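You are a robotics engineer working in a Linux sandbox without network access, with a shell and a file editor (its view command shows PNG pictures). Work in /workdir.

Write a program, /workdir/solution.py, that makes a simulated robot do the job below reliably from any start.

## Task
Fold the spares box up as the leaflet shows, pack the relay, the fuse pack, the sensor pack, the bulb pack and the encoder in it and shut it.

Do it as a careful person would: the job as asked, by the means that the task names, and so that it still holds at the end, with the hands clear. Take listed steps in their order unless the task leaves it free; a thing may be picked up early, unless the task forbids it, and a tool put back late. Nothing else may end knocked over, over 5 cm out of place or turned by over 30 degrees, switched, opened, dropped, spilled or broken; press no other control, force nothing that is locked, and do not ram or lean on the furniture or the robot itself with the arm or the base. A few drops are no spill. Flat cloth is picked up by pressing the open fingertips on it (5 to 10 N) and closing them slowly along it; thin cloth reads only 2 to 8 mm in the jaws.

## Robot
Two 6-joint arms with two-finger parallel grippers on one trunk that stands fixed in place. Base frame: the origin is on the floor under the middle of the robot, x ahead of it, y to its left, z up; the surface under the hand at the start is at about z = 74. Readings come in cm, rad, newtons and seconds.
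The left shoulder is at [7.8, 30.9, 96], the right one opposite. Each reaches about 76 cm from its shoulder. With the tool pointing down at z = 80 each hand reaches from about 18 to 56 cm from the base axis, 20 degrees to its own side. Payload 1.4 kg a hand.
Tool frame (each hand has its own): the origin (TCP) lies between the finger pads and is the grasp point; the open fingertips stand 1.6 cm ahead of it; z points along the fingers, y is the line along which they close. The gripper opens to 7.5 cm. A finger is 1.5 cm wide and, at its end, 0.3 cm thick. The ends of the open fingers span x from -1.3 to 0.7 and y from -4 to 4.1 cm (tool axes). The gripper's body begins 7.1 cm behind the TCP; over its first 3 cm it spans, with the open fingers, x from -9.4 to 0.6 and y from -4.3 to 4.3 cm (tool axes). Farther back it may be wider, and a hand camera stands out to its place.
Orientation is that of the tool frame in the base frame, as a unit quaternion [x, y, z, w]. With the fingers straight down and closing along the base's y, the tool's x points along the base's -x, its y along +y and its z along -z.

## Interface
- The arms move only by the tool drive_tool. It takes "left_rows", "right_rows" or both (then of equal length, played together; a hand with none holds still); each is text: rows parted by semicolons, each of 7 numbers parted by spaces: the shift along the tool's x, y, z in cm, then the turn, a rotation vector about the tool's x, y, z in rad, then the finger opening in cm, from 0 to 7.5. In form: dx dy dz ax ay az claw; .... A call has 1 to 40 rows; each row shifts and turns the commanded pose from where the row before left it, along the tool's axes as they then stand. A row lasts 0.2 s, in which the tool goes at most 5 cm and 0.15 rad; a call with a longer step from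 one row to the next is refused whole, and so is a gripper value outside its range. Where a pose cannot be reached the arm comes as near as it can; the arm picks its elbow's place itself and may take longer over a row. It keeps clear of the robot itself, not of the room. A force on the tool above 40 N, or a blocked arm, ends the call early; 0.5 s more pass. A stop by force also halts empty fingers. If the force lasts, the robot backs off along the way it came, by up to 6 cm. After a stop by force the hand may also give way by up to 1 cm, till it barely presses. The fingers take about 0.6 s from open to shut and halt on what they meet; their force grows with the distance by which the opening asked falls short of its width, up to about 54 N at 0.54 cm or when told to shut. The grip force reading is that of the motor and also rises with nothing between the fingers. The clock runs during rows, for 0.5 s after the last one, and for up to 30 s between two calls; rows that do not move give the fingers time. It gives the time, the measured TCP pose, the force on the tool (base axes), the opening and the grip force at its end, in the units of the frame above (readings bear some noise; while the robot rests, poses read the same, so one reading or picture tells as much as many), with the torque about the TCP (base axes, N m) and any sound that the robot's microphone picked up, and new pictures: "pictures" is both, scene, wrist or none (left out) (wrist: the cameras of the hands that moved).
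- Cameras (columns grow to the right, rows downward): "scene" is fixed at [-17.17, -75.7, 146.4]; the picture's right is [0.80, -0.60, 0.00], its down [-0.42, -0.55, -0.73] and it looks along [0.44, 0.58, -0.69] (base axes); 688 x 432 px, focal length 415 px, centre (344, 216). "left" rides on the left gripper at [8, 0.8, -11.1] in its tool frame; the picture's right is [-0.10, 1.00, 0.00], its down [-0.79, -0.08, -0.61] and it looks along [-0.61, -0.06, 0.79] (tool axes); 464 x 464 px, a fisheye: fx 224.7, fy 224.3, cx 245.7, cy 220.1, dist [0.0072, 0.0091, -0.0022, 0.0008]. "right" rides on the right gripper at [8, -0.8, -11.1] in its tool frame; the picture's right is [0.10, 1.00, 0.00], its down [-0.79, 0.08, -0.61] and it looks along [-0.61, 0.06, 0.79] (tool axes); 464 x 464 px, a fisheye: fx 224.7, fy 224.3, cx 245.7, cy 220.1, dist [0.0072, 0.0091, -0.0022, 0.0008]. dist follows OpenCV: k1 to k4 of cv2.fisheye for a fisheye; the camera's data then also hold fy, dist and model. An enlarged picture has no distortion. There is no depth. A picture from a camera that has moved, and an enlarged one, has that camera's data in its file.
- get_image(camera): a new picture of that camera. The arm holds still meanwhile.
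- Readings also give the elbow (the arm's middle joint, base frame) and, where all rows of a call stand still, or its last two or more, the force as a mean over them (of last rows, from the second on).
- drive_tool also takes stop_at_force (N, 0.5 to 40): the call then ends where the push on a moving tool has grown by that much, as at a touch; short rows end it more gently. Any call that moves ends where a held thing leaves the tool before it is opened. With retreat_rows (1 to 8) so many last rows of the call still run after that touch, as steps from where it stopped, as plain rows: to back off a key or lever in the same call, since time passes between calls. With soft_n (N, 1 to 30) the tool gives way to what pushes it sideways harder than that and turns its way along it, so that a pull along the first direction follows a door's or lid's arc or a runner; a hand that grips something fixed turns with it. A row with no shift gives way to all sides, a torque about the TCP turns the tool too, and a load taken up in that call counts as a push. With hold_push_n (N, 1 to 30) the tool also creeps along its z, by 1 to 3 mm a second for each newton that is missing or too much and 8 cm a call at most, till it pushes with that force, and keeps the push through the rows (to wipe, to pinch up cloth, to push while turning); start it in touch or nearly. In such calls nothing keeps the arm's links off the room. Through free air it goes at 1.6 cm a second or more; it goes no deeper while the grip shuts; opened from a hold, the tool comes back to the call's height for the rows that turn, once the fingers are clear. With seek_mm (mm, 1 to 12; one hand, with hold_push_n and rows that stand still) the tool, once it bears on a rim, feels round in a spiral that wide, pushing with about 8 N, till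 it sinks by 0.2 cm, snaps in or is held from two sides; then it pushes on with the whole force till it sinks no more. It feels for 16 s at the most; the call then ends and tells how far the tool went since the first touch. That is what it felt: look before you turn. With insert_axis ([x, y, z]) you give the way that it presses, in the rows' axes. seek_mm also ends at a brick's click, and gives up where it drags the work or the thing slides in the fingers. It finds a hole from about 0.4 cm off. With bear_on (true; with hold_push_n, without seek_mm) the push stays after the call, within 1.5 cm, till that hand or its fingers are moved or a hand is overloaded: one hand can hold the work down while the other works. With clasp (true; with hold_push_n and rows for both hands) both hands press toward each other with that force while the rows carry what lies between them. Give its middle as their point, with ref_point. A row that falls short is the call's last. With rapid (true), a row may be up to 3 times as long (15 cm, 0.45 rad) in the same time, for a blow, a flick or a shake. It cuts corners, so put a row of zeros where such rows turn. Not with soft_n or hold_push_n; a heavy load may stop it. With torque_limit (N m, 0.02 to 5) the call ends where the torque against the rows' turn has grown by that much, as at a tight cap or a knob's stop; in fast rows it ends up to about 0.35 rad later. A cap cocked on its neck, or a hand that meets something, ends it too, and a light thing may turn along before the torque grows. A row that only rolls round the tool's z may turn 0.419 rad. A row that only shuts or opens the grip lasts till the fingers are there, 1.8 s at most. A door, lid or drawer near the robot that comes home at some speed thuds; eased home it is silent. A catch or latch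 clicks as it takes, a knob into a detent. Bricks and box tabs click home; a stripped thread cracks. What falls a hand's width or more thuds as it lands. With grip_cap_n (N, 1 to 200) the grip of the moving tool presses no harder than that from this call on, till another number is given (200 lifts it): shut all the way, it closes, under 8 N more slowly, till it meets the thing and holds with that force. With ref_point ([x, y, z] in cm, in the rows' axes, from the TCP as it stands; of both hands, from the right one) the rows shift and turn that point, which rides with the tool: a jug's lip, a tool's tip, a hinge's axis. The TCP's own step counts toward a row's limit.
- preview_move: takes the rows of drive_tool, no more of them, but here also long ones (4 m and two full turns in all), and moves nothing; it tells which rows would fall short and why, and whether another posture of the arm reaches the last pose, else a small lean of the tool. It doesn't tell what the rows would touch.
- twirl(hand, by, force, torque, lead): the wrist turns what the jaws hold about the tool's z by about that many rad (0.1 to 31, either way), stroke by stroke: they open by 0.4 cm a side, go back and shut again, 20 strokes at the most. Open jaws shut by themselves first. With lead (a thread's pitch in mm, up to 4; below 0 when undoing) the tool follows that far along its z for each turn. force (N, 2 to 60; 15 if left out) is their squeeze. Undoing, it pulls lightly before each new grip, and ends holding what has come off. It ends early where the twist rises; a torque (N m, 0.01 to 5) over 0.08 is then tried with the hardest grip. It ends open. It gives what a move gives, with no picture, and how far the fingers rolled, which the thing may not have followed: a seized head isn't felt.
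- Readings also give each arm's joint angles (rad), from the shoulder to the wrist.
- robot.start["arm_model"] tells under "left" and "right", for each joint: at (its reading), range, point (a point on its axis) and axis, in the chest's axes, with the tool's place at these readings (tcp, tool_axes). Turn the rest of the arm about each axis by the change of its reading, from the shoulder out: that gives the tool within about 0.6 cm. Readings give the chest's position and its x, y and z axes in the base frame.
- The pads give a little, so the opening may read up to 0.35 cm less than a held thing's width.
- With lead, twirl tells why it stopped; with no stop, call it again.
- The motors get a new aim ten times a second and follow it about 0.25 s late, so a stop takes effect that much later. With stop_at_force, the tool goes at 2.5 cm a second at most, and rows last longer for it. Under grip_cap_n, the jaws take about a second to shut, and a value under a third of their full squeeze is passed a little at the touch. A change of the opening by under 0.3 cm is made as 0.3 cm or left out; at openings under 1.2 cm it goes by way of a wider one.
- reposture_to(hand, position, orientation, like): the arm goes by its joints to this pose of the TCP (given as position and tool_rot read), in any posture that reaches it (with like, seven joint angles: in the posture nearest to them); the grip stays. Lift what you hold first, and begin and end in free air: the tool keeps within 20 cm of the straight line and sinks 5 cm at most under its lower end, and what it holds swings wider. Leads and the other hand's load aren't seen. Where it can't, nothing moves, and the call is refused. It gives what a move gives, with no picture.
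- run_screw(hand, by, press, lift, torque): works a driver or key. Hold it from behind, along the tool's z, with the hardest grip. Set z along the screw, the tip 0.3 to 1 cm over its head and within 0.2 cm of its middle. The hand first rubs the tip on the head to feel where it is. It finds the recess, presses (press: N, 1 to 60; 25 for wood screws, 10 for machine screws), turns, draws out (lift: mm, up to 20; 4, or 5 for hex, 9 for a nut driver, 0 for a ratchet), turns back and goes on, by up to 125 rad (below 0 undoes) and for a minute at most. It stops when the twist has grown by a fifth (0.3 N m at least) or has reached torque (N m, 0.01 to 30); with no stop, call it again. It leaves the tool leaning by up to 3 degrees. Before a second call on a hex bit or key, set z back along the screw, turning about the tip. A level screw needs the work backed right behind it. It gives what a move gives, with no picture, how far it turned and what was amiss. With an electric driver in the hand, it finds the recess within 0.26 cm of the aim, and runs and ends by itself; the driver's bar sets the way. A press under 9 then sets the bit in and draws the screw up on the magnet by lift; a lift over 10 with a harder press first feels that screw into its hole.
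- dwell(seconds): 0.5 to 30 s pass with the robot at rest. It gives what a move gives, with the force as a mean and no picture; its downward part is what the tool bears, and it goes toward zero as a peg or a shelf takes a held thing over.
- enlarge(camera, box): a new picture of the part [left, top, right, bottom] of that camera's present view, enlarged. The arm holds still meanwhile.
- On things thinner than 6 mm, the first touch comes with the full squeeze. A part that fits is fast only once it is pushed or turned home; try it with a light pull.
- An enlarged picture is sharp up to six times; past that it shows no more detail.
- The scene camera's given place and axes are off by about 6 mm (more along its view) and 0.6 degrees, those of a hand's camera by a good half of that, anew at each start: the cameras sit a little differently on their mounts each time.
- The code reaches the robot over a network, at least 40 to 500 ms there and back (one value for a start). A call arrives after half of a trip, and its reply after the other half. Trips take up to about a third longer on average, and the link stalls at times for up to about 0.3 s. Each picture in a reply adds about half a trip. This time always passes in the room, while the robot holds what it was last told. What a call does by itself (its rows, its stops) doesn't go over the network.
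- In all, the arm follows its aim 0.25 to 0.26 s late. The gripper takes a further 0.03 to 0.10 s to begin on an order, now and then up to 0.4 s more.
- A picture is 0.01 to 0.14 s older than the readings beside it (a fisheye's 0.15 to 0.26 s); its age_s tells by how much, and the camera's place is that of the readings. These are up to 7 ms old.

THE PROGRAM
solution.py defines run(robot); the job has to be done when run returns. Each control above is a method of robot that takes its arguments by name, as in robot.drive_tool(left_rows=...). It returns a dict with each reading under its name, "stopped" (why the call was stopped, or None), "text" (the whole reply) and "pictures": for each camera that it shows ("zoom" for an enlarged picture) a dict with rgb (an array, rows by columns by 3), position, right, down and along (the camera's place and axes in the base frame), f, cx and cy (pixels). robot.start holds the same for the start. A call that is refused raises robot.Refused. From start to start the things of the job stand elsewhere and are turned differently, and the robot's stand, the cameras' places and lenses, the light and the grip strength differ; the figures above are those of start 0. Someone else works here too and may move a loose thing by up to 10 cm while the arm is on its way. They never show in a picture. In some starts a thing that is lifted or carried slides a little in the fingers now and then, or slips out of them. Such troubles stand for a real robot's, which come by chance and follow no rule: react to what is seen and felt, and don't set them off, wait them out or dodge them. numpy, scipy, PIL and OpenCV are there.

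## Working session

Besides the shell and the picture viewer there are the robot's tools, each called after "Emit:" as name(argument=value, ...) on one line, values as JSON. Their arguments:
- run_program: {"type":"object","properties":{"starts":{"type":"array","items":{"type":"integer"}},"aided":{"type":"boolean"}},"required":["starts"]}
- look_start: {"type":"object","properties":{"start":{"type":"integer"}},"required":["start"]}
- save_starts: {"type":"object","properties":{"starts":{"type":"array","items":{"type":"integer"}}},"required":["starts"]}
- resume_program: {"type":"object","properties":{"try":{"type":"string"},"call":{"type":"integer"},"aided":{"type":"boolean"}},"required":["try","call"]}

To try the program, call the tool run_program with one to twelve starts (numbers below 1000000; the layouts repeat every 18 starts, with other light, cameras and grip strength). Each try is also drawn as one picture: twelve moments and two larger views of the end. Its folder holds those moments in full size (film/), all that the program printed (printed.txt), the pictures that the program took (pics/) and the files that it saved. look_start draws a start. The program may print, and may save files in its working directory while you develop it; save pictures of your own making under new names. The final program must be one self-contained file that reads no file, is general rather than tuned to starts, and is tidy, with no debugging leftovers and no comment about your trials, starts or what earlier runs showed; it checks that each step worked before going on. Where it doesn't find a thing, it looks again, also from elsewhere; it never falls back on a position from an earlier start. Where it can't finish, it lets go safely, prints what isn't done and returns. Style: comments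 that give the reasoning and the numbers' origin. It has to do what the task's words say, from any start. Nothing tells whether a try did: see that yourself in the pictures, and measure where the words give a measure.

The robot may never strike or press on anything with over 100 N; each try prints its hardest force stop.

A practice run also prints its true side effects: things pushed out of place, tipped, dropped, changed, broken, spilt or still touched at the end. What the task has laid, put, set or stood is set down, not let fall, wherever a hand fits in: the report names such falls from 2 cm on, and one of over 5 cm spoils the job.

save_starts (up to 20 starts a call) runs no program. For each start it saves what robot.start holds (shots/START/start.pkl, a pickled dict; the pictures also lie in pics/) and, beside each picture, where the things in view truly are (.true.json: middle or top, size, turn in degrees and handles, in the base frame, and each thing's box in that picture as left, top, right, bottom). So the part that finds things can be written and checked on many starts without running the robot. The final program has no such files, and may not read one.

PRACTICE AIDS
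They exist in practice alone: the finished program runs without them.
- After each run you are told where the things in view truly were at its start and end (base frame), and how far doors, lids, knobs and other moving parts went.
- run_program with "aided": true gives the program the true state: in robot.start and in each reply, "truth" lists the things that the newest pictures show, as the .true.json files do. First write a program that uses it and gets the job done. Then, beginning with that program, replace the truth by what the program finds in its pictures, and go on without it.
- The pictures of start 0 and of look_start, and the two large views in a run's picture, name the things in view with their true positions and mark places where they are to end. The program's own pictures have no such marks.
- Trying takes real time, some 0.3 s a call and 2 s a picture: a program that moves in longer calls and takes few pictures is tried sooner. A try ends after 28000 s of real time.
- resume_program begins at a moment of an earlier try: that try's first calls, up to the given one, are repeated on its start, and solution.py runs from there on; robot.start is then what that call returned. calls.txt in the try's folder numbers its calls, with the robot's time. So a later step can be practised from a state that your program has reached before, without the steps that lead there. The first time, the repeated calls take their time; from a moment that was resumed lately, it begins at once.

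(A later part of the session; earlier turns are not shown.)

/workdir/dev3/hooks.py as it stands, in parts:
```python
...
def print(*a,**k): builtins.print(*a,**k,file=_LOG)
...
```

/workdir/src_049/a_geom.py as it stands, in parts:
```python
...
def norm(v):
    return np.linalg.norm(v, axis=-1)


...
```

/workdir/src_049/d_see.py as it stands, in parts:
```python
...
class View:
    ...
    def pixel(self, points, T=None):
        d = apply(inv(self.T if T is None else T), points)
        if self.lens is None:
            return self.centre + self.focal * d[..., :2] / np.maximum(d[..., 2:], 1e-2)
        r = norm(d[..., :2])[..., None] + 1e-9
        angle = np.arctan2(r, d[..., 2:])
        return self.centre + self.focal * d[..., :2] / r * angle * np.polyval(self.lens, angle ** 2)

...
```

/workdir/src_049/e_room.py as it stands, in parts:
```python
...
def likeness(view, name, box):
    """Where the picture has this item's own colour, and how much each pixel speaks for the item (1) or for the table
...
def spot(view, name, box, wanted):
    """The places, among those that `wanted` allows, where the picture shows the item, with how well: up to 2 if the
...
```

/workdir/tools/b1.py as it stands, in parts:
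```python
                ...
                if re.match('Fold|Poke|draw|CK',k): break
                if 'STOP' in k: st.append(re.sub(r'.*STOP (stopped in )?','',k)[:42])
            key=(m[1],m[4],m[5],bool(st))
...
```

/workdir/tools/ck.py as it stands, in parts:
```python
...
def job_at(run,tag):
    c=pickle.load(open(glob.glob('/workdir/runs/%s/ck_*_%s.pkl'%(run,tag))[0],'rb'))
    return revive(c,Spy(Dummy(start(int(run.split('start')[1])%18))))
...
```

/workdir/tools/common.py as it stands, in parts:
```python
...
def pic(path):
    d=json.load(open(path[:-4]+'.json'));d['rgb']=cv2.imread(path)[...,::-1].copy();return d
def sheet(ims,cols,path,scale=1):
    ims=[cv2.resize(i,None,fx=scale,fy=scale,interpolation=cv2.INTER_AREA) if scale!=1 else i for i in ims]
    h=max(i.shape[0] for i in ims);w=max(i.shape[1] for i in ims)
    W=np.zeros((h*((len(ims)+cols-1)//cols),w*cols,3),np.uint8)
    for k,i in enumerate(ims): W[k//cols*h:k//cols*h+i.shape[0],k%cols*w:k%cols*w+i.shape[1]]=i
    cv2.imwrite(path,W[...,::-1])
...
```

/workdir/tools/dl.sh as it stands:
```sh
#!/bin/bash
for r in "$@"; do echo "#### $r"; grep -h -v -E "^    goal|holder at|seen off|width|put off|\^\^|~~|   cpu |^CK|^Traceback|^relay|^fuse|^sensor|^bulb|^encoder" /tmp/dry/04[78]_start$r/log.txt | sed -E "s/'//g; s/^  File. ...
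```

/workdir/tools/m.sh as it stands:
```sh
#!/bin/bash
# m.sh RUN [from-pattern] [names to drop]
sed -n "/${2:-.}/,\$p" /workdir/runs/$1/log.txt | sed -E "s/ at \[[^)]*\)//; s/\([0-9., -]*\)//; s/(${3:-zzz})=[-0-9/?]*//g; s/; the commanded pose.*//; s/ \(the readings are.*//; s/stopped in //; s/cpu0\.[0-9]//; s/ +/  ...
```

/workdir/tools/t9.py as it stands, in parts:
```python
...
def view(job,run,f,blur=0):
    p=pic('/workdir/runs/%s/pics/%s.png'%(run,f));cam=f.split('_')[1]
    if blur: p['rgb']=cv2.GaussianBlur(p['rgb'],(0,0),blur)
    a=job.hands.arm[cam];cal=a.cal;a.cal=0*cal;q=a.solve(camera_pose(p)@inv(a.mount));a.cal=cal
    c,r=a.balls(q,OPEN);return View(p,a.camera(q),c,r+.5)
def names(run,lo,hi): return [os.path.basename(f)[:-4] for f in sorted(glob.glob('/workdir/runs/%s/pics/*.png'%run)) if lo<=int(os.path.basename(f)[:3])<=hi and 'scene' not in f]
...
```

```bash
cd /workdir; ls runs/049_start5/pics | tail -44 | tr '\n' ' '; sed -n '/^SIZES/,/^class Item/p;/^class Item/,/^def [a-z]*zzz/p' src/d_see.py | head -130; grep -n "class Item" -A14 src/*.py | head -30; cat tools/common.py | head -40
```

```text
772_left.json 772_left.png 780_left.json 780_left.png 787_left.json 787_left.png 789_left.json 789_left.png 805_right.json 805_right.png 808_left.json 808_left.png 810_left.json 810_left.png 814_right.json 814_right.png 816_right.json 816_right.png 819_left.json 819_left.png 822_right.json 822_right.png 825_left.json 825_left.png 827_left.json 827_left.png 830_right.json 830_right.png 833_left.json 833_left.png 835_left.json 835_left.png 837_left.json 837_left.png 839_left.json 839_left.png 842_right.json 842_right.png 844_right.json 844_right.png 847_left.json 847_left.png 850_right.json 850_right.png src/e_room.py:9:class Item:
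src/e_room.py-10-    """A thing to pack; T is the pose of the middle of its foot."""
src/e_room.py-11-
src/e_room.py-12-    def __init__(self, name, T=None):
src/e_room.py-13-        self.name, self.T, self.size = name, T, np.array(SIZES[name])
src/e_room.py-14-        self.bother = 1.2              # what a plan pays for having to carry this item out of its way
src/e_room.py-15-        grid = np.array(list(itertools.product(np.linspace(-1, 1, 7), np.linspace(-1, 1, 5), (0, 1, 2))))
src/e_room.py-16-        if name == "encoder":
src/e_room.py-17-            grid[:, :2] /= np.maximum(norm(grid[:, :2]), 1)[:, None]
src/e_room.py-18-        self.points = grid * self.size / 2
src/e_room.py-19-
src/e_room.py-20-    def cloud(self):
src/e_room.py-21-        return apply(self.T, self.points)
src/e_room.py-22-
src/e_room.py-23-
import sys,json,glob,pickle,time,numpy as np,cv2
np.set_printoptions(precision=2,suppress=True,linewidth=200)
def load_src(*names):
    g={}
    for n in names:
        f=glob.glob('/workdir/src/'+n+'*.py')[0]
        exec(compile(open(f).read(),f,'exec'),g)
    return g
def pic(path):
    d=json.load(open(path[:-4]+'.json'));d['rgb']=cv2.imread(path)[...,::-1].copy();return d
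def sheet(ims,cols,path,scale=1):
    ims=[cv2.resize(i,None,fx=scale,fy=scale,interpolation=cv2.INTER_AREA) if scale!=1 else i for i in ims]
    h=max(i.shape[0] for i in ims);w=max(i.shape[1] for i in ims)
    W=np.zeros((h*((len(ims)+cols-1)//cols),w*cols,3),np.uint8)
    for k,i in enumerate(ims): W[k//cols*h:k//cols*h+i.shape[0],k%cols*w:k%cols*w+i.shape[1]]=i
    cv2.imwrite(path,W[...,::-1])
def truth0(s):
    T={}
    for c in ['scene','left','right']:
        for t in json.load(open(f'/workdir/shots/{s}/pics/000_{c}.true.json'))['things']: T.setdefault(t['name'],t)
    return T
def start(s): return pickle.load(open(f'/workdir/shots/{s}/start.pkl','rb'))
```

```bash
cd /workdir; grep -n "^SIZES" -B3 -A200 src/*.py | sed -E 's/^src\/[a-z_]*\.py-[0-9]*-//' | sed -n '1,95p'; cd tools; python - <<'E'
from common import *
fs=['789_left','808_left','810_left','814_right','819_left','825_left']
sheet([pic('/workdir/runs/049_start5/pics/%s.png'%f)['rgb'] for f in fs],3,'/workdir/pics/a.png')
E
```

```text
# ---------------------------------------------------------------------------------------------------- the items
# Length, width and height, measured on pictures. The encoder is round.
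src/e_room.py:5:SIZES = {"relay": (3.6, 2.8, 2.2), "fuse pack": (5.5, 3, 1.8), "sensor pack": (6.6, 3, 2.2), "bulb pack": (4.8, 3.4, 2),
         "encoder": (3.8, 3.8, 2.4)}


class Item:
    """A thing to pack; T is the pose of the middle of its foot."""

    def __init__(self, name, T=None):
        self.name, self.T, self.size = name, T, np.array(SIZES[name])
        self.bother = 1.2              # what a plan pays for having to carry this item out of its way
        grid = np.array(list(itertools.product(np.linspace(-1, 1, 7), np.linspace(-1, 1, 5), (0, 1, 2))))
        if name == "encoder":
            grid[:, :2] /= np.maximum(norm(grid[:, :2]), 1)[:, None]
        self.points = grid * self.size / 2

    def cloud(self):
        return apply(self.T, self.points)


def likeness(view, name, box):
    """Where the picture has this item's own colour, and how much each pixel speaks for the item (1) or for the table
    or card round it (-1). The packs have white labels; the encoder is dark grey, with glare and white print."""
    warm, green = view.warm, view.green
    # Light from the card dulls the blue of a pack in the box, but there it can't be taken for the table's blue.
    hollow = apply(box.base, list(itertools.product(np.linspace(-9, 9, 5), np.linspace(-7.4, 7.4, 5), (0, 2.4))))
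    boxed = filled(warm.shape, [cv2.convexHull(view.pixel(hollow).astype(np.float32))]) > 0
    colours = {"relay": (warm > .2) & (green > -.09), "fuse pack": (warm > .1) & (green < -.07),
               "sensor pack": warm < np.where(boxed, -.07, -.26), "bulb pack": green > .06}
    coloured = np.any(list(colours.values()), 0)
    # Shadows leave some half of the light round them. Where two colours meet, a thin band may look like table or card.
    level = view.light / (cv2.medianBlur(np.clip(view.light, 1, 255).astype(np.uint8), 61))
    ground = sum(cv2.morphologyEx(np.uint8(mask & ~coloured & (level > .48)), cv2.MORPH_OPEN, np.ones((4, 4)))
                 for mask in (warm < -.08, warm > .045)) > 0
    own = colours.get(name, ~ground & ~coloured) & ~view.blind
    return own, (np.where(ground, -1, own | ~coloured & (name != "relay")) * ~view.blind).astype(np.float32)


def spot(view, name, box, wanted):
    """The places, among those that `wanted` allows, where the picture shows the item, with how well: up to 2 if the
    item's outline is full of it and has only table or card round it."""
    own, fits = likeness(view, name, box)
    item, cell, half = Item(name), .12, 70
    count, _, stats, middles = cv2.connectedComponentsWithStats(cv2.morphologyEx(own.astype(np.uint8), cv2.MORPH_CLOSE, np.ones((5, 5))))
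    patch = np.stack([*np.meshgrid(*[cell * np.arange(-half, half + 1)] * 2), np.zeros((2 * half + 1,) * 2)], -1)
    found = []
    for k in range(1, count):
        ray = view.ray(middles[k])
        seed = view.at_height(ray, TABLE + item.size[2] / 2) - item.size[2] / 2 * Z
        scale = view.focal[0] / norm(seed - view.T[:3, 3])
        share = stats[k, cv2.CC_STAT_AREA] / scale ** 2 / item.size[:2].prod()
        if ray[2] > -.35 or scale < 3 or not (.4 if name in ("relay", "encoder") else .06) < share < 2.2 or not wanted(seed):
            continue
        # The picture and the item's outline are both cast on the table, where a shift is all that is left to find.
        middle = view.at_height(ray, TABLE)
        px, best = view.pixel(middle + patch), (-np.inf,)
        seen = sample(fits, px)
        for yaws in ([0],) if name == "encoder" else (np.arange(0, 180, 12), np.arange(-8, 9, 2)):
            for yaw in yaws + (best[1] if len(best) > 1 else 0) * np.ones(1):
                cast = view.at_height(unit(apply(pose(turn(Z, yaw), seed), item.points) - view.T[:3, 3]), TABLE)
                shape = filled((101, 101), [cv2.convexHull(((cast - middle)[:, :2] / cell + 50).astype(np.float32))])
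                ring = cv2.dilate(shape, np.ones((11, 11))) - shape
                score = cv2.matchTemplate(seen, shape / shape.sum() - ring / ring.sum(), cv2.TM_CCORR)
                _, top, _, (x, y) = cv2.minMaxLoc(score)
                if top > best[0]:
                    best = (top, yaw, x, y, shape)
        quality, yaw, x, y, shape = best
        tint = (sample(own.astype(np.float32), px)[y:y + 101, x:x + 101] * shape).sum() / shape.sum()
        if quality > 1 and tint > (.45 if name in ("relay", "encoder") else .08):
            found.append((quality, scale, pose(turn(Z, yaw), seed + cell * np.array([x + 50 - half, y + 50 - half, 0]))))
    return found


def find_item(views, name, box, wanted, least):
    """The place that most pictures agree on, as the nearest of them shows it; None if none fits better than `least`."""
    found = [f for view in views for f in spot(view, name, box, wanted) if f[0] > least]
    if not found:
        return None
    places = np.array([T[:3, 3] for _, _, T in found])
    near = cdist(places, places) < 2.5
    group = near[(near @ [quality + .1 - least for quality, _, _ in found]).argmax()]
    return max(itertools.compress(found, group), key=lambda f: f[1] * (f[0] - 1))[2]


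# ---------------------------------------------------------------------------------------------------- the room
def to_platform(points):
    """Distance to the plate that carries the arms (up to x = 15.5, z from 78 to 88.5), less the 1 cm that the robot
    itself keeps from it."""
    return np.hypot(np.maximum(points[..., 0] - 15.5, 0), np.maximum(abs(points[..., 2] - 83.25) - 5.25, 0)) - 1


class Room:
    """What stands on the table and has to stay. Only a cell that has shown the table's blue, or lay under the blank or
```

View /workdir/pics/a.png

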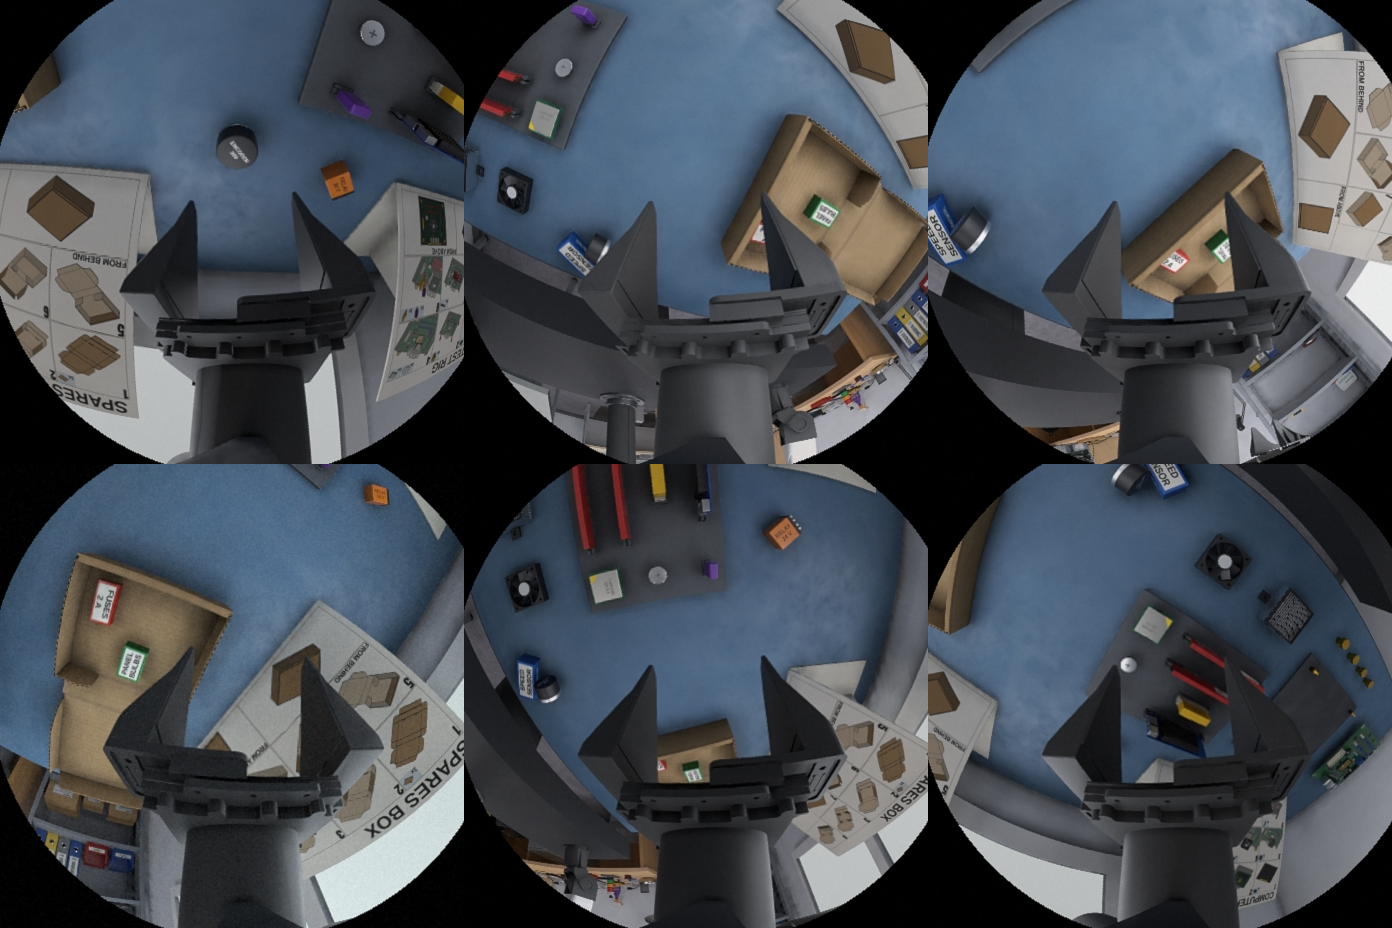

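```bash
cd /workdir; for s in 0 1 2 4 5 6 7 8 9 10 11 12; do echo "== $s: carries $(grep -c '^carry' runs/049_start$s/log.txt) rakes $(grep -c '^rake' runs/049_start$s/log.txt) draws $(grep -c '^draw' runs/049_start$s/log.txt) bad $(grep -c ' BAD ' runs/049_start$s/log.txt) | $(grep '^CK' runs/049_start$s/log.txt | awk '{printf "%s ",$4}')"; grep -E "FAILED|=====" runs/049_start$s/log.txt | sed -E 's/===== (.{12}).*/[\1]/; s/ *FAILED the / /' | tr '\n' ';' | sed -E 's/(\[[^]]*\];)*(\[[^]]*\]);/\2/g' | cut -c1-700; echo; done; cat tools/t9.py | head -20; cat tools/ck.py
```

```text
== 0: carries 10 rakes 0 draws 6 bad 0 | 102s 316s 653s 868s 1200s 1261s 1625s 1840s 
[packing the ] right hand was stopped on its way;[shutting the] lid's wings do not go in; lid's flap does not go in;

== 1: carries 4 rakes 0 draws 7 bad 0 | 103s 378s 699s 
[folding the ] left side does not stay up;[raising the ] top does not stay up; front wall is not between the fingers; left hand was stopped at the front; left hand was stopped at the front; left hand was stopped at the front; front wall is not between the fingers; front wall is not between the fingers; front wall is not between the fingers; front wall is not between the fingers;

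== 2: carries 9 rakes 1 draws 8 bad 1 | 99s 330s 662s 1002s 1385s 1467s 1702s 1793s 
[raising the ] left hand was stopped at the front; inner wall does not go down;[packing the ]   FAILED a finger has landed on the encoder;[shutting the]

== 4: carries 7 rakes 0 draws 7 bad 2 | 93s 333s 662s 897s 1245s 1303s 1454s 1589s 
[folding the ] box or an item has been moved;[folding the ] left wing does not stay up; right wing does not stay up;[shutting the] lid's flap does not go in;

== 5: carries 6 rakes 0 draws 7 bad 1 | 121s 453s 711s 1045s 1496s 1574s 
[raising the ] left hand was stopped at the front; left hand was stopped at the front;[packing the ] bulb pack has been moved; left hand was stopped on its way;

== 6: carries 1 rakes 0 draws 3 bad 5 | 92s 313s 541s 
[raising the ] front wall is not between the fingers; front wall is not between the fingers;

== 7: carries 7 rakes 1 draws 4 bad 2 | 110s 293s 668s 871s 1364s 1427s 1628s 1735s 
[raising the ] front wall springs open;[folding the ] right wing does not stay up; right wing does not stay up;[shutting the]

== 8: carries 6 rakes 0 draws 6 bad 5 | 82s 331s 621s 778s 1155s 1235s 1390s 1568s 
[turning the ] relay is not in the fingers;[shutting the] lid does not stay shut;

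== 9: carries 8 rakes 1 draws 8 bad 0 | 94s 328s 596s 876s 1254s 1309s 1559s 1684s 
[raising the ] front wall springs open;[folding the ] hands can't get to the box;[packing the ] encoder is not in the fingers;[shutting the] lid's wings do not go in;

== 10: carries 7 rakes 1 draws 8 bad 0 | 93s 354s 670s 1029s 1679s 1740s 1926s 2010s 
[raising the ] left hand was stopped at the front; inner wall does not go down;[folding the ] right wing does not stay up; right wing does not stay up; right wing does not stay up;[shutting the]

== 11: carries 1 rakes 0 draws 5 bad 2 | 87s 465s 773s 
[folding the ] right side does not stay up; right side does not stay up;[raising the ] front wall is not between the fingers; front wall is not between the fingers; front wall is not between the fingers; front wall is not between the fingers; front wall is not between the fingers; front wall is not between the fingers; front wall is not between the fingers; hands can't get to the box;

== 12: carries 2 rakes 0 draws 6 bad 1 | 107s 500s 809s 
[raising the ] front wall is not between the fingers; front wall is not between the fingers; front wall is not between the fingers; hands can't get to the box; box or an item has been moved; left hand did not get to the work (out of reach); hands can't get to the box; hands can't get to the box;

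from ck import *
import ck
def view(job,run,f,blur=0):
    p=pic('/workdir/runs/%s/pics/%s.png'%(run,f));cam=f.split('_')[1]
    if blur: p['rgb']=cv2.GaussianBlur(p['rgb'],(0,0),blur)
    a=job.hands.arm[cam];cal=a.cal;a.cal=0*cal;q=a.solve(camera_pose(p)@inv(a.mount));a.cal=cal
    c,r=a.balls(q,OPEN);return View(p,a.camera(q),c,r+.5)
def names(run,lo,hi): return [os.path.basename(f)[:-4] for f in sorted(glob.glob('/workdir/runs/%s/pics/*.png'%run)) if lo<=int(os.path.basename(f)[:3])<=hi and 'scene' not in f]
if __name__=='__main__':
  for run,tag,lo,hi in (('048_start3','s7',505,620),('048_start4','s7',735,900),('048_start6','s6',612,625)):
    job=job_at(run,tag);box=job.box
    print(run,names(run,lo,hi))
    for f in names(run,lo,hi):
        out=''
        for blur in (0,1.0,1.4):
            v=view(job,run,f,blur)
            for n in SIZES:
                r=spot(v,n,box,lambda p:(abs(apply(inv(box.base),p)[:2])<(9,8)).all())
                out+=' %4s'%('%.1f'%max(x[0] for x in r)+'*'*(len(r)-1) if r else '-')
            out+=' |'
# loads a checkpoint of a real run as a job that can plan
import sys,pickle,glob,os,builtins
from common import *
os.makedirs('/tmp/ck',exist_ok=True);os.chdir('/tmp/ck')
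G=load_src(*'abcdefghijk');exec(open('/workdir/dev3/hooks.py').read(),G);G['print']=builtins.print
globals().update({k:v for k,v in G.items() if not k.startswith('__') and k not in('start','run','look','save')})
class Dummy:
    def __init__(s,st): s.start=st;s.Refused=Exception
def job_at(run,tag):
    c=pickle.load(open(glob.glob('/workdir/runs/%s/ck_*_%s.pkl'%(run,tag))[0],'rb'))
    return revive(c,Spy(Dummy(start(int(run.split('start')[1])%18))))
def survey_views(run):
    job=job_at(run,'s1');arms=job.hands.arm;n=int(glob.glob('/workdir/runs/%s/ck_*_s1.pkl'%run)[0].split('_')[-2]);V=[]
    st=start(int(run.split('start')[1])%18);b=[arms[h].balls(arms[h].joints(st[h+'_joint angles']),OPEN) for h in HANDS]
    for f in sorted(glob.glob('/workdir/runs/%s/pics/*.png'%run))[3:]:
        k=int(os.path.basename(f)[:3]);cam=f.split('_')[-1][:-4];p=pic(f)
        if k>n: break
        if k==1: V.append(View(p,camera_pose(p),np.vstack([x[0] for x in b]),np.concatenate([x[1] for x in b])+2))
        elif cam!='scene' and k>4:
            a=arms[cam];cal=a.cal;a.cal=0*cal;q=a.solve(camera_pose(p)@inv(a.mount));a.cal=cal
            c,r=a.balls(q,OPEN);V.append(View(p,a.camera(q),c,r+.5))
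    return job,V
```

```bash
cd /workdir; D='Lbe|Rbe|Lwing|Rwing|Lfe|Rfe|Rside|Lside|top|inner|front|flap'; for p in "0:right hand was stopped on its way" "2:finger has landed" "8:relay is not in the" "9:encoder is not in the"; do s=${p%%:*}; echo "=== $s"; grep -B6 -A5 "${p#*:}" runs/049_start$s/log.txt | sed -E "s/($D)=[-0-9/?]*//g; s/; the commanded pose.*//; s/ \(the readings are.*//; s/stopped in //; s/ +/ /g" | cut -c1-170; done; cd tools; cat > t10.py <<'E'
from t9 import *
run='049_start5';job=job_at(run,'s6')
for f in names(run,805,850):
    v=view(job,run,f);p0=np.array([22.8,11.7,74]);d=norm(v.T[:3,3]-p0)
    r=spot(v,'encoder',job.box,lambda p:norm(p-p0)<6)
    px=v.pixel(p0+2*Z)
    print(f,'%.0f'%d,px.round(),[('%.2f'%x[0],x[2][:2,3].round(1)) for x in r],end='; ')
E
python t10.py
```

```text
=== 0
===== packing the items
('Shut', 2.5, -26, 'right', -1, 15) ('Press', (0, -7.82, 4.85), 'left', 30, -16, -45) cost 5.8
carry sensor pack ('Carry', 'right', 0, 47, 3) [60.01 6.71] -> [ 30.49 -20.53]
 seen off by [ 1.98 -0.75] -6 at [61.6 8.1] 56 true (61.0, 5.4, 75.1, 59.0, 0, '')
 width 2.97 tip [-0.47 -0.06 1.39]
 [532] STOP row 7 (right hand): the held thing left the tool
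 FAILED the right hand was stopped on its way
 [533] STOP row 11 (right hand): the force on the tool changed by as much as was asked
 look[539 1296s] r ok d [-0.1 -0.05 0.03] -0.2 at [ 35.5 -23. ] 179 true (34.8, -24.0, 74.1, 177.0, 0) back=17/18? cpu0.3
carry bulb pack ('Carry', 'left', 0, 30, 3) [42.93 3.6 ] -> [ 30.61 -19.57]
 seen off by [-0.06 -0.16] 0 at [43.1 3.5] 68 true (43.4, 2.6, 75.0, -113.0, 0, '')
 width 3.32 tip [-0.22 0.03 0.47]
=== 2
 [699] STOP row 10 (left hand): the arm was blocked (hand on something outside)
 [700] STOP row 9 (left hand): the arm was blocked (hand on something outside)
 [702] STOP row 14 (left hand): the arm was blocked (hand on something outside)
 at [67.9 14.4] 0 true (66.9, 15.9, 75.2, -121.0, 0, '')
carry encoder ('Carry', 'left', 0, 40, 3) [67.87 14.38] -> [40. 27.5]
 seen off by [0.91 0.26] 0 at [68.8 14.6] 0 true (66.9, 15.9, 75.2, -121.0, 0, '')
 FAILED a finger has landed on the encoder
 look[716 1646s] l ok d [ 0.09 -0.19 0.09] -0.4 at [44.5 0.2] -152 true (43.2, 0.7, 74.1, -151.0, 0) back=19/18 lid=0/2? cpu0.4
carry encoder ('Carry', 'left', 0, 47, 3) [68.25 15.05] -> [40. 27.5]
 seen off by [-0.07 -0.29] 0 at [68.2 14.8] 0 true (66.9, 15.9, 75.2, -121.0, 0, '')
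 width 3.60 tip [0.07 0.11 0.08]
 put off by [ 0.1 -0.39] at [39.7 27.7] -135 true (38.4, 28.7, 75.2, -76.0, 0, '')
=== 8
 look[222 519s] r ok d [-0.44 -0.24 0.03] -0.4 at [30.3 -7.4] -173 true (30.0, -8.0, 74.2, -174.0, 0) cpu1.5
 plan: here None there 4.9 ('Poke', 'right front ear', 'left', 90, 0, 1)
carry relay ('Carry', 'left', 0, 0, 3) [23.58 14.85] -> [25. 40.]
 seen off by [-0.14 -0.39] 2 at [23.8 14.5] 60 true (23.9, 14.4, 75.1, 60.0, 0, '')
 width 2.76 tip [ 0.13 -0.33 0.16]
 [230] STOP row 4 (left hand): the held thing left the tool
 FAILED the relay is not in the fingers
draw ('Hold', 'left side', 'right', 3, -1, 0, 0.0, 2.2) [ 36.5 -10. ] 145
 look[240 556s] r ok d [0.18 0.08 0.08] 0.0 at [30.1 -7.5] -173 true (30.0, -8.0, 74.2, -174.0, 0) cpu0.3
 look[250 569s] r ok d [ 0. -0.22 -0.02] 0.1 at [36.5 -9.8] 145 true (36.5, -10.2, 74.2, 144.0, 0) cpu0.4
('Poke', 'right front ear', 'left', 90, 0, 1) ('Press', (-4, 4, 0.15), 'right', 0, 0, 45) cost 3.2
 look[255 584s] r ok d [-0.14 -0.07 -0.01] -0.1 at [36.7 -9.8] 145 true (36.5, -10.2, 74.2, 144.0, 0) cpu0.3
=== 9
 at [75.8 11.9] 0 true (76.1, 13.2, 75.2, -155.0, 0, '')
 at [67.7 12.2] 0 true (68.0, 13.8, 75.2, -154.0, 0, '')
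carry encoder ('Carry', 'left', 0, 47, 3) [67.67 12.15] -> [42.5 20. ]
 seen off by [0.04 0.6 ] 0 at [67.7 12.7] 0 true (68.0, 13.8, 75.2, -154.0, 0, '')
 width 3.67 tip [ 0.13 -0.02 0.18]
 [661] STOP row 4 (left hand): the held thing left the tool
 FAILED the encoder is not in the fingers
 look[669 1504s] r ok d [-0.02 -0.33 -0.07] 0.7 at [38.4 -4.5] -180 true (39.1, -4.1, 74.1, -179.0, 0) back=20/12 lid=-0/9 cpu0.4
carry encoder ('Carry', 'left', 0, 40, 3) [66.92 12.66] -> [55. 17.5]
 seen off by [-0.25 -0.33] 0 at [67.3 12.9] 164 true (67.3, 13.9, 75.2, -147.0, 0, '')
 width 3.67 tip [ 0.14 -0.13 0.1 ]
 put off by [-0.1 0.1] at [55. 17.4] 135 true (54.9, 18.3, 75.2, -177.0, 0, '')
805_right 44 [139.  -5.] []; 808_left 33 [135. 252.] []; 810_left 25 [ 45. 234.] []; 814_right 38 [108. -35.] []; 816_right 31 [249.  37.] []; 819_left 38 [ 83. 228.] []; 822_right 45 [258. 325.] []; 825_left 30 [200.  13.] []; 827_left 41 [540. 204.] []; 830_right 41 [350. -12.] []; 833_left 50 [ 46. 269.] []; 835_left 47 [ 24. 322.] []; 837_left 47 [127. 308.] []; 839_left 41 [ 68. 229.] []; 842_right 54 [340. 374.] []; 844_right 54 [437. 228.] []; 847_left 34 [ 501. -314.] []; 850_right 69 [-15.  11.] []; 
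```

```bash
cd /workdir/tools; cat > t10.py <<'E'
from t9 import *
run='049_start5';job=job_at(run,'s6');ims=[];ims2=[]
for f in ['808_left','810_left','816_right','819_left','825_left','822_right']:
    v=view(job,run,f);p0=np.array([22.8,11.7,74]);own,fits=likeness(v,'encoder',job.box)
    x,y=v.pixel(p0+2*Z).round().astype(int);x=np.clip(x,45,419);y=np.clip(y,45,419)
    rgb=pic('/workdir/runs/%s/pics/%s.png'%(run,f))['rgb'];m=np.dstack([own*255,(fits+1)*127,(fits<0)*255]).astype(np.uint8)
    for L,i in((ims,rgb),(ims2,m)): L.append(cv2.resize(i[y-45:y+45,x-45:x+45],None,fx=2.3,fy=2.3,interpolation=0))
sheet(ims+ims2,6,'/workdir/pics/a.png')
E
python t10.py
```

```text
(no output)
```

View /workdir/pics/a.png

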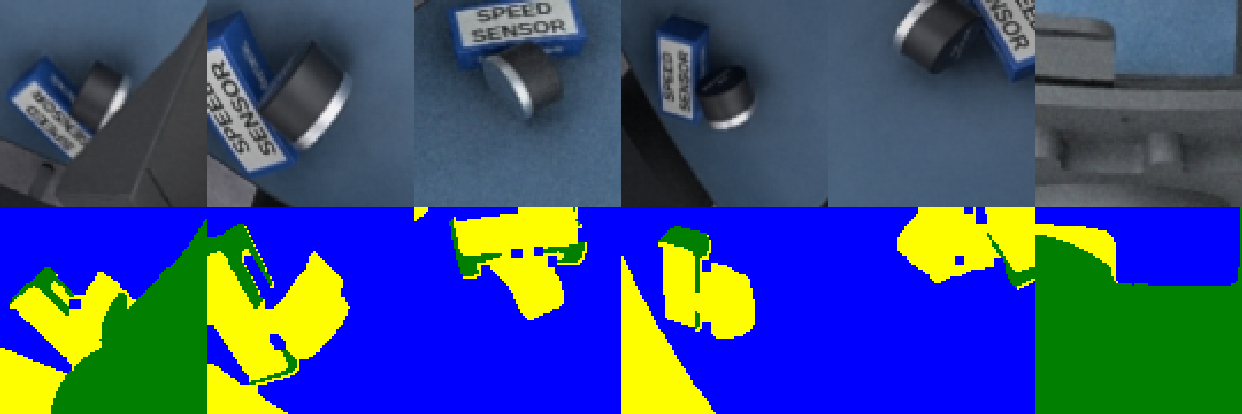

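```bash
cd /workdir; D='Lbe|Rbe|Lwing|Rwing'; for s in 7 9; do echo "=== $s"; tools/m.sh 049_start$s 'under:' $D | sed -n '1,/springs open/p' | cut -c1-150 | grep -v "goal [0-9][0-9] "; done; for s in 2 10; do echo "=== $s"; tools/m.sh 049_start$s 'FAILED the left hand was stopped at the front' $D | sed -n '1,/CK/p' | cut -c1-150 | awk '/goal/{n++; if(n%3) next} {print}' | grep -v "held thing" | head -34; done
```

```text
=== 7
 under: in [9. 0.46 0.43] out [9. 0.46 0.43] tilt -49.2 op 0.00 g38 F [-2 2 2]
 up: in [-1.84 0.39 8.13] out [2.47 0.28 3.5 ] tilt -47.0 op 6.33 g0 F [-2 3 0]
 goal 113 at 113 lag -0.4 off [ 0.15 -0. -0.47] fw -0.2 op 4.0 g0
 goal 134 at 134 lag -0.1 off [ 0.14 0.03 -0.18] fw -0.4 op 3.1 g2
 goal 156 at 150 lag 0.3 off [0.04 0.23 0.16] fw -0.0 op 2.3 g4
 goal 162 at 156 lag 0.3 off [0.09 0.19 0.22] fw 0.3 op 2.0 g4
 squeeze -8 1.6 0 200: in [-1.38 0.1 2.65] out [-0.22 0.1 2.47] tilt -8.8 op 1.18 g52 F [ 4 -1 5]
 squeeze 0 1.6 0 200: in [-1.39 0.07 2.52] out [-0.24 0.07 2.47] tilt -2.6 op 1.15 g50 F [-4 10 4]
 squeeze 0 0.5 20 10: in [-1.44 0.16 0.91] out [-0.03 0.15 0.88] tilt -1.1 op 1.41 g12 F [-2 6 21]
 squeeze 0 0.5 20 6: in [-1.57 0.2 -0.07] out [-0.05 0.19 -0.1 ] tilt -1.3 op 1.52 g5 F [-1 3 19]
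 squeeze 0 0.5 14 40: in [-1.47 0.13 -0.02] out [-0.06 0.12 -0.05] tilt -1.2 op 1.41 g32 F [-2 5 13]
 squeeze 8 0.5 14 40: in [-1.67 0.09 -0.05] out [-0.15 0.09 0.08] tilt 5.0 op 1.52 g34 F [-4 14 13]
 squeeze 0 0.8 0 20: in [-1.16 -0.07 0.3 ] out [-0.27 -0.08 0.29] tilt -0.5 op 0.89 g20 F [ 5 -3 1]
 look[314 800s] l ok d [-0.31 0.26 0.08] -0.3 front=51/52 top=24/46 inner=79/58 Rside=83/82 Rfe=82/83 Lside=84/82 Lfe=84/85 cpu2.4
 FAILED the front wall springs open
=== 9
 under: in [7.96 1.03 1.25] out [7.96 1.03 1.25] tilt -51.8 op 0.00 g0 F [2 2 2]
 up: in [-2.12 0.64 7.76] out [2.13 0.66 3.17] tilt -47.1 op 6.26 g0 F [ 2 1 -2]
 goal 119 at 119 lag -0.1 off [ 0.33 0.11 -0.16] fw -2.9 op 3.9 g3
 [332] STOP row 3 (left hand): the held thing left the tool
 goal 140 at 137 lag 0.2 off [0.28 0.09 0.13] fw -2.7 op 2.9 g5
 [335] STOP row 2 (left hand): the held thing left the tool
 goal 159 at 156 lag 0.2 off [0.18 0.13 0.24] fw -2.5 op 2.1 g7
 goal 162 at 156 lag 0.2 off [0.11 0.18 0.22] fw -2.2 op 2.1 g6
 squeeze -8 1.6 0 200: in [-1.4 0.15 2.71] out [0.11 0.16 2.5 ] tilt -7.8 op 1.53 g46 F [-1 4 12]
 squeeze 0 1.6 0 200: in [-1.44 0.16 2.61] out [0.08 0.17 2.52] tilt -2.8 op 1.53 g46 F [-5 12 11]
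 squeeze 0 0.5 20 10: in [-2.06 0.51 -0.15] out [ 0.24 0.51 -0.21] tilt -1.5 op 2.30 g11 F [ 1 3 20]
 squeeze 0 0.5 20 6: in [-2.1 0.44 -0.1 ] out [ 0.2 0.43 -0.16] tilt -1.5 op 2.30 g5 F [ 0 6 21]
 squeeze 0 0.5 14 40: in [-1.76 0.29 -0. ] out [ 0.11 0.3 -0.06] tilt -1.5 op 1.87 g31 F [ 0 7 17]
 squeeze 8 0.5 14 40: in [-1.86 0.26 -0.03] out [0.02 0.3 0.08] tilt 3.8 op 1.89 g33 F [-1 12 18]
 squeeze 0 0.8 0 20: in [-1.36 -0.01 0.34] out [0.03 0.01 0.32] tilt -0.3 op 1.39 g19 F [0 4 3]
 look[354 817s] l ok d [ 0.14 0.01 -0.05] 1.4 front=53/52 top=48/46 inner=52/53 Rside=84/83 Rfe=85/84 Lside=84/83 Lfe=85/85 cpu1.8
 FAILED the front wall springs open
=== 2
 FAILED the left hand was stopped at the front
 look[345 829s] r ok d [ 0.56 -0.47 0.06] -0.4 front=56/52 top=40/57 inner=27/11 Rside=87/85 Rfe=88/88 Lside=83/82 Lfe=82/83 cpu2.5
('Roll', -2, -50, 'left', 1, -15) ('Hold', 'right side', 'right', 3, 1, -36, 18.0, 2.2) cost 4.4
('Roll', -2, -50, 'left', 1, -15) ('Hold', 'right side', 'right', 3, 1, -36, 18.0, 2.2) cost 4.4
 look[348 839s] r ok d [0.04 0.07 0.02] -0.1 front=55/52 top=40/57 inner=27/11 Rside=86/85 Rfe=88/88 Lside=83/82? Lfe=82/83 
 look[354 848s] l ok d [-0. 0.12 -0.16] 0.0 front=55/52 top=41/57 inner=28/11 Rside=88/90 Rfe=88/88 Lside=84/82? Lfe=82/82 
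 under: in [1.48 0.12 8.29] out [ 5.35 -0. 3.31] tilt -52.5 op 6.30 g0 F [-2 2 1]
 up: in [-3.91 -0.17 8.31] out [-0.23 -0.28 4.84] tilt -43.7 op 5.05 g56 F [-2 5 6]
 goal 91 at 70 lag 1.7 off [-0.19 0.43 1.68] fw 6.1 op 5.0 g56
 goal 97 at 79 lag 1.3 off [-0.13 0.04 1.26] fw 10.9 op 5.0 g56
 goal 103 at 82 lag 1.2 off [-0.08 -0.06 1.29] fw 12.0 op 5.0 g56
 goal 103 at 82 lag 1.2 off [-0.04 -0.12 1.22] fw 12.0 op 5.0 g56
 goal 103 at 82 lag 1.2 off [ 0.01 -0.07 1.26] fw 12.0 op 5.0 g56
 FAILED the inner wall does not go down
 look[385 896s] l BAD d [0. 0. 0.] -0.0 front=55/52 top=41/46 inner=28/11 Rside=88/85 Rfe=88/88 Lside=84/81 Lfe=82/83 cpu1.7
 look[387 902s] l ok d [0.07 0.18 0.22] -0.8 front=52/52 top=33/46 inner=33/11 Rside=87/85 Rfe=88/88 Lside=83/81 Lfe=82/83 cpu2.4
('Roll', 0, -42, 'left', 1, 0) ('Hold', 'right side', 'right', 3, 1, -36, 18.0, 2.2) cost 5.1
('Roll', 0, -42, 'left', 1, 0) ('Hold', 'right side', 'right', 3, 1, -36, 18.0, 2.2) cost 5.1
 look[390 916s] r ok d [ 0.01 -0.26 -0.06] 0.3 front=51/52 top=32/46 inner=32/11 Rside=86/85 Rfe=88/88 Lside=83/81? Lfe=81/83 
 look[395 925s] l ok d [ 0.3 0.12 -0.07] 0.7 front=51/52 top=32/46 inner=32/11 Rside=88/91 Rfe=88/88 Lside=84/81? Lfe=81/82 
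 under: in [ 1.81 -0.02 8.08] out [ 6.76 -0.12 3.18] tilt -44.7 op 6.96 g0 F [-3 2 2]
 up: in [-3. 0.04 6.79] out [0.88 0.03 3.51] tilt -40.2 op 5.08 g0 F [-5 4 3]
 goal 88 at 88 lag -0.1 off [-0.02 0.08 -0.05] fw -0.1 op 4.5 g1
 goal 152 at 149 lag 0.2 off [-0.03 0.12 0.19] fw -0.2 op 2.3 g6
 squeeze -8 1.6 0 200: in [-1.27 0.09 2.57] out [-0.09 0.09 2.39] tilt -8.8 op 1.19 g55 F [2 1 8]
 squeeze 0 1.6 0 200: in [-1.33 0.02 2.55] out [-0.17 0.01 2.52] tilt -1.9 op 1.16 g53 F [-8 9 5]
 squeeze 0 0.5 20 10: in [-1.49 -0.1 0.47] out [-0. -0.11 0.45] tilt -1.0 op 1.49 g14 F [-6 6 20]
 squeeze 0 0.5 20 6: in [-1.48 -0.19 -0.07] out [ 0.01 -0.19 -0.09] tilt -0.7 op 1.49 g8 F [-3 5 19]
 squeeze 0 0.5 14 40: in [-1.4 -0.21 0.01] out [-0.15 -0.21 -0.01] tilt -0.8 op 1.25 g31 F [ 0 4 14]
 squeeze 8 0.5 14 40: in [-1.71 -0.34 -0.01] out [-0.36 -0.35 0.11] tilt 4.9 op 1.35 g34 F [-12 13 14]
 squeeze 0 0.8 0 20: in [-1.32 -0.19 0.05] out [-0.4 -0.19 0.04] tilt -0.6 op 0.92 g17 F [2 0 0]
 look[425 976s] l ok d [0.25 0.14 0.04] -0.5 front=91/90 top=90/77 inner=90/102 Rside=91/91 Rfe=90/90 Lside=91/89 Lfe=90/90 cpu2.1
('Hold', 'front', 2, 18.0, 'left', 1, 0) None cost 0.8
 look[427 982s] l ok d [-0.04 -0.11 -0.02] 0.5 front=89/90 top=90/77 inner=90/102 Rside=91/91 Rfe=90/90 Lside=91/89 Lfe=90/90 
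=== 10
 FAILED the left hand was stopped at the front
 look[349 848s] l ok d [0.26 0.19 0.15] 0.0 front=52/52 top=39/57 inner=47/21 Rside=78/79 Rfe=87/87 Lside=83/82 Lfe=94/83 cpu2.5
('Roll', -2, -42, 'left', 1, -30) ('Hold', 'left side', 'right', 3, -1, 36, 18.0, 2.2) cost 5.5
 look[351 853s] l ok d [-0.12 -0.2 -0.01] 0.3 front=51/52 top=38/57 inner=47/21 Rside=79/79 Rfe=87/87 Lside=83/82 Lfe=94/83 
('Roll', -2, -42, 'left', 1, -30) ('Hold', 'left side', 'right', 3, -1, 36, 18.0, 2.2) cost 5.4
 look[359 870s] r ok d [ 0.72 0.43 -0.05] 0.4 front=51/51 top=37/57 inner=46/21 Rside=83/79? Rfe=87/87 Lside=84/82 Lfe=94/83 
 look[365 878s] l ok d [ 1.31 -0.31 -0. ] -0.3 front=49/51 top=36/57 inner=46/21 Rside=83/79? Rfe=87/87 Lside=84/89 Lfe=94/86 
 under: in [ 0.17 -0.03 9.1 ] out [ 4.64 -0.34 4.68] tilt -46.2 op 6.29 g0 F [ 2 -1 0]
 up: in [-4.51 0.32 7.47] out [-0.9 0.25 4.91] tilt -35.9 op 4.43 g0 F [-3 5 6]
 goal 106 at 85 lag 1.6 off [0.32 0.36 1.53] fw 6.8 op 4.1 g0
 goal 106 at 85 lag -0.5 off [ 0.18 -1.96 0.07] fw 5.5 op 4.1 g0
 goal 143 at 128 lag 0.2 off [ 0.15 -0.96 1.62] fw 5.2 op 2.9 g0
 goal 152 at 131 lag 0.4 off [ 0.18 -0.54 1.85] fw 6.6 op 2.6 g0
 FAILED the inner wall does not go down
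 look[394 921s] l ok d [-0.76 0.24 0.09] -0.2 front=52/52 top=41/57 inner=46/22 Rside=81/79 Rfe=87/87 Lside=83/82 Lfe=94/84 cpu2.5
('Roll', 0, -50, 'left', 1, -30) ('Hold', 'left side', 'right', 3, -1, 24, 18.0, 2.2) cost 5.7
 look[396 927s] l ok d [-0.17 -0.26 -0.09] 0.2 front=52/52 top=41/57 inner=46/22 Rside=79/79 Rfe=87/87 Lside=84/82 Lfe=94/84 
('Roll', 0, -50, 'left', 1, -30) ('Hold', 'left side', 'right', 3, -1, 24, 18.0, 2.2) cost 5.5
 look[404 944s] r ok d [0.46 0.56 0.06] -0.1 front=51/52 top=40/57 inner=44/22 Rside=83/79 Rfe=87/87 Lside=86/81 Lfe=94/83 
 look[409 952s] l ok d [ 0.09 -0.28 -0.06] 0.2 front=49/51 top=40/57 inner=44/22 Rside=83/79? Rfe=87/87 Lside=86/90 Lfe=94/87 
 under: in [-0.13 0.46 7.83] out [3.14 0.28 3.53] tilt -53.7 op 5.40 g0 F [0 0 1]
 up: in [-3.86 0.57 4.9 ] out [-0.37 0.68 2.64] tilt -32.3 op 4.16 g1 F [4 1 2]
 goal 108 at 108 lag -1.3 off [ 1.27 0.51 -1.51] fw -1.5 op 4.1 g0
 goal 162 at 159 lag 0.3 off [ 0.87 0.5 -0.4 ] fw -1.6 op 1.8 g39
 squeeze -8 1.6 0 200: in [-1.83 0.9 1.97] out [-0.61 0.91 1.78] tilt -8.4 op 1.24 g46 F [2 0 7]
 squeeze 0 1.6 0 200: in [-1.81 0.9 1.89] out [-0.62 0.91 1.84] tilt -2.5 op 1.19 g43 F [-4 11 6]
 squeeze 0 0.5 20 10: in [-2.23 1.39 -0.29] out [-0.83 1.39 -0.35] tilt -2.7 op 1.40 g11 F [ 1 0 18]
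 squeeze 0 0.5 20 6: in [-2.26 1.45 -0.38] out [-0.89 1.45 -0.44] tilt -2.6 op 1.38 g6 F [ 1 1 17]
 squeeze 0 0.5 14 40: in [-1.75 1.21 -0.18] out [-0.89 1.21 -0.21] tilt -1.8 op 0.86 g36 F [ 1 2 13]
 squeeze 8 0.5 14 40: in [-1.77 1.17 -0.19] out [-0.88 1.18 -0.15] tilt 2.8 op 0.89 g38 F [ 2 8 15]
 squeeze 0 0.8 0 20: in [-1.5 0.77 0.23] out [-0.61 0.78 0.23] tilt 0.2 op 0.89 g20 F [0 1 1]
 look[437 1000s] l ok d [-0.49 0.3 0.05] 0.5 front=90/90 top=90/77 inner=90/102 Rside=89/89 Rfe=90/90 Lside=90/90 Lfe=90/90 cpu1.4
('Hold', 'front', 0, 18.0, 'right', 1, 0) None cost 1.0
 look[440 1011s] r ok d [ 0.32 -0.27 -0.08] -0.3 front=93/90 top=90/77 inner=90/102 Rside=90/89 Rfe=90/90 Lside=92/90 Lfe=90/90? 
```

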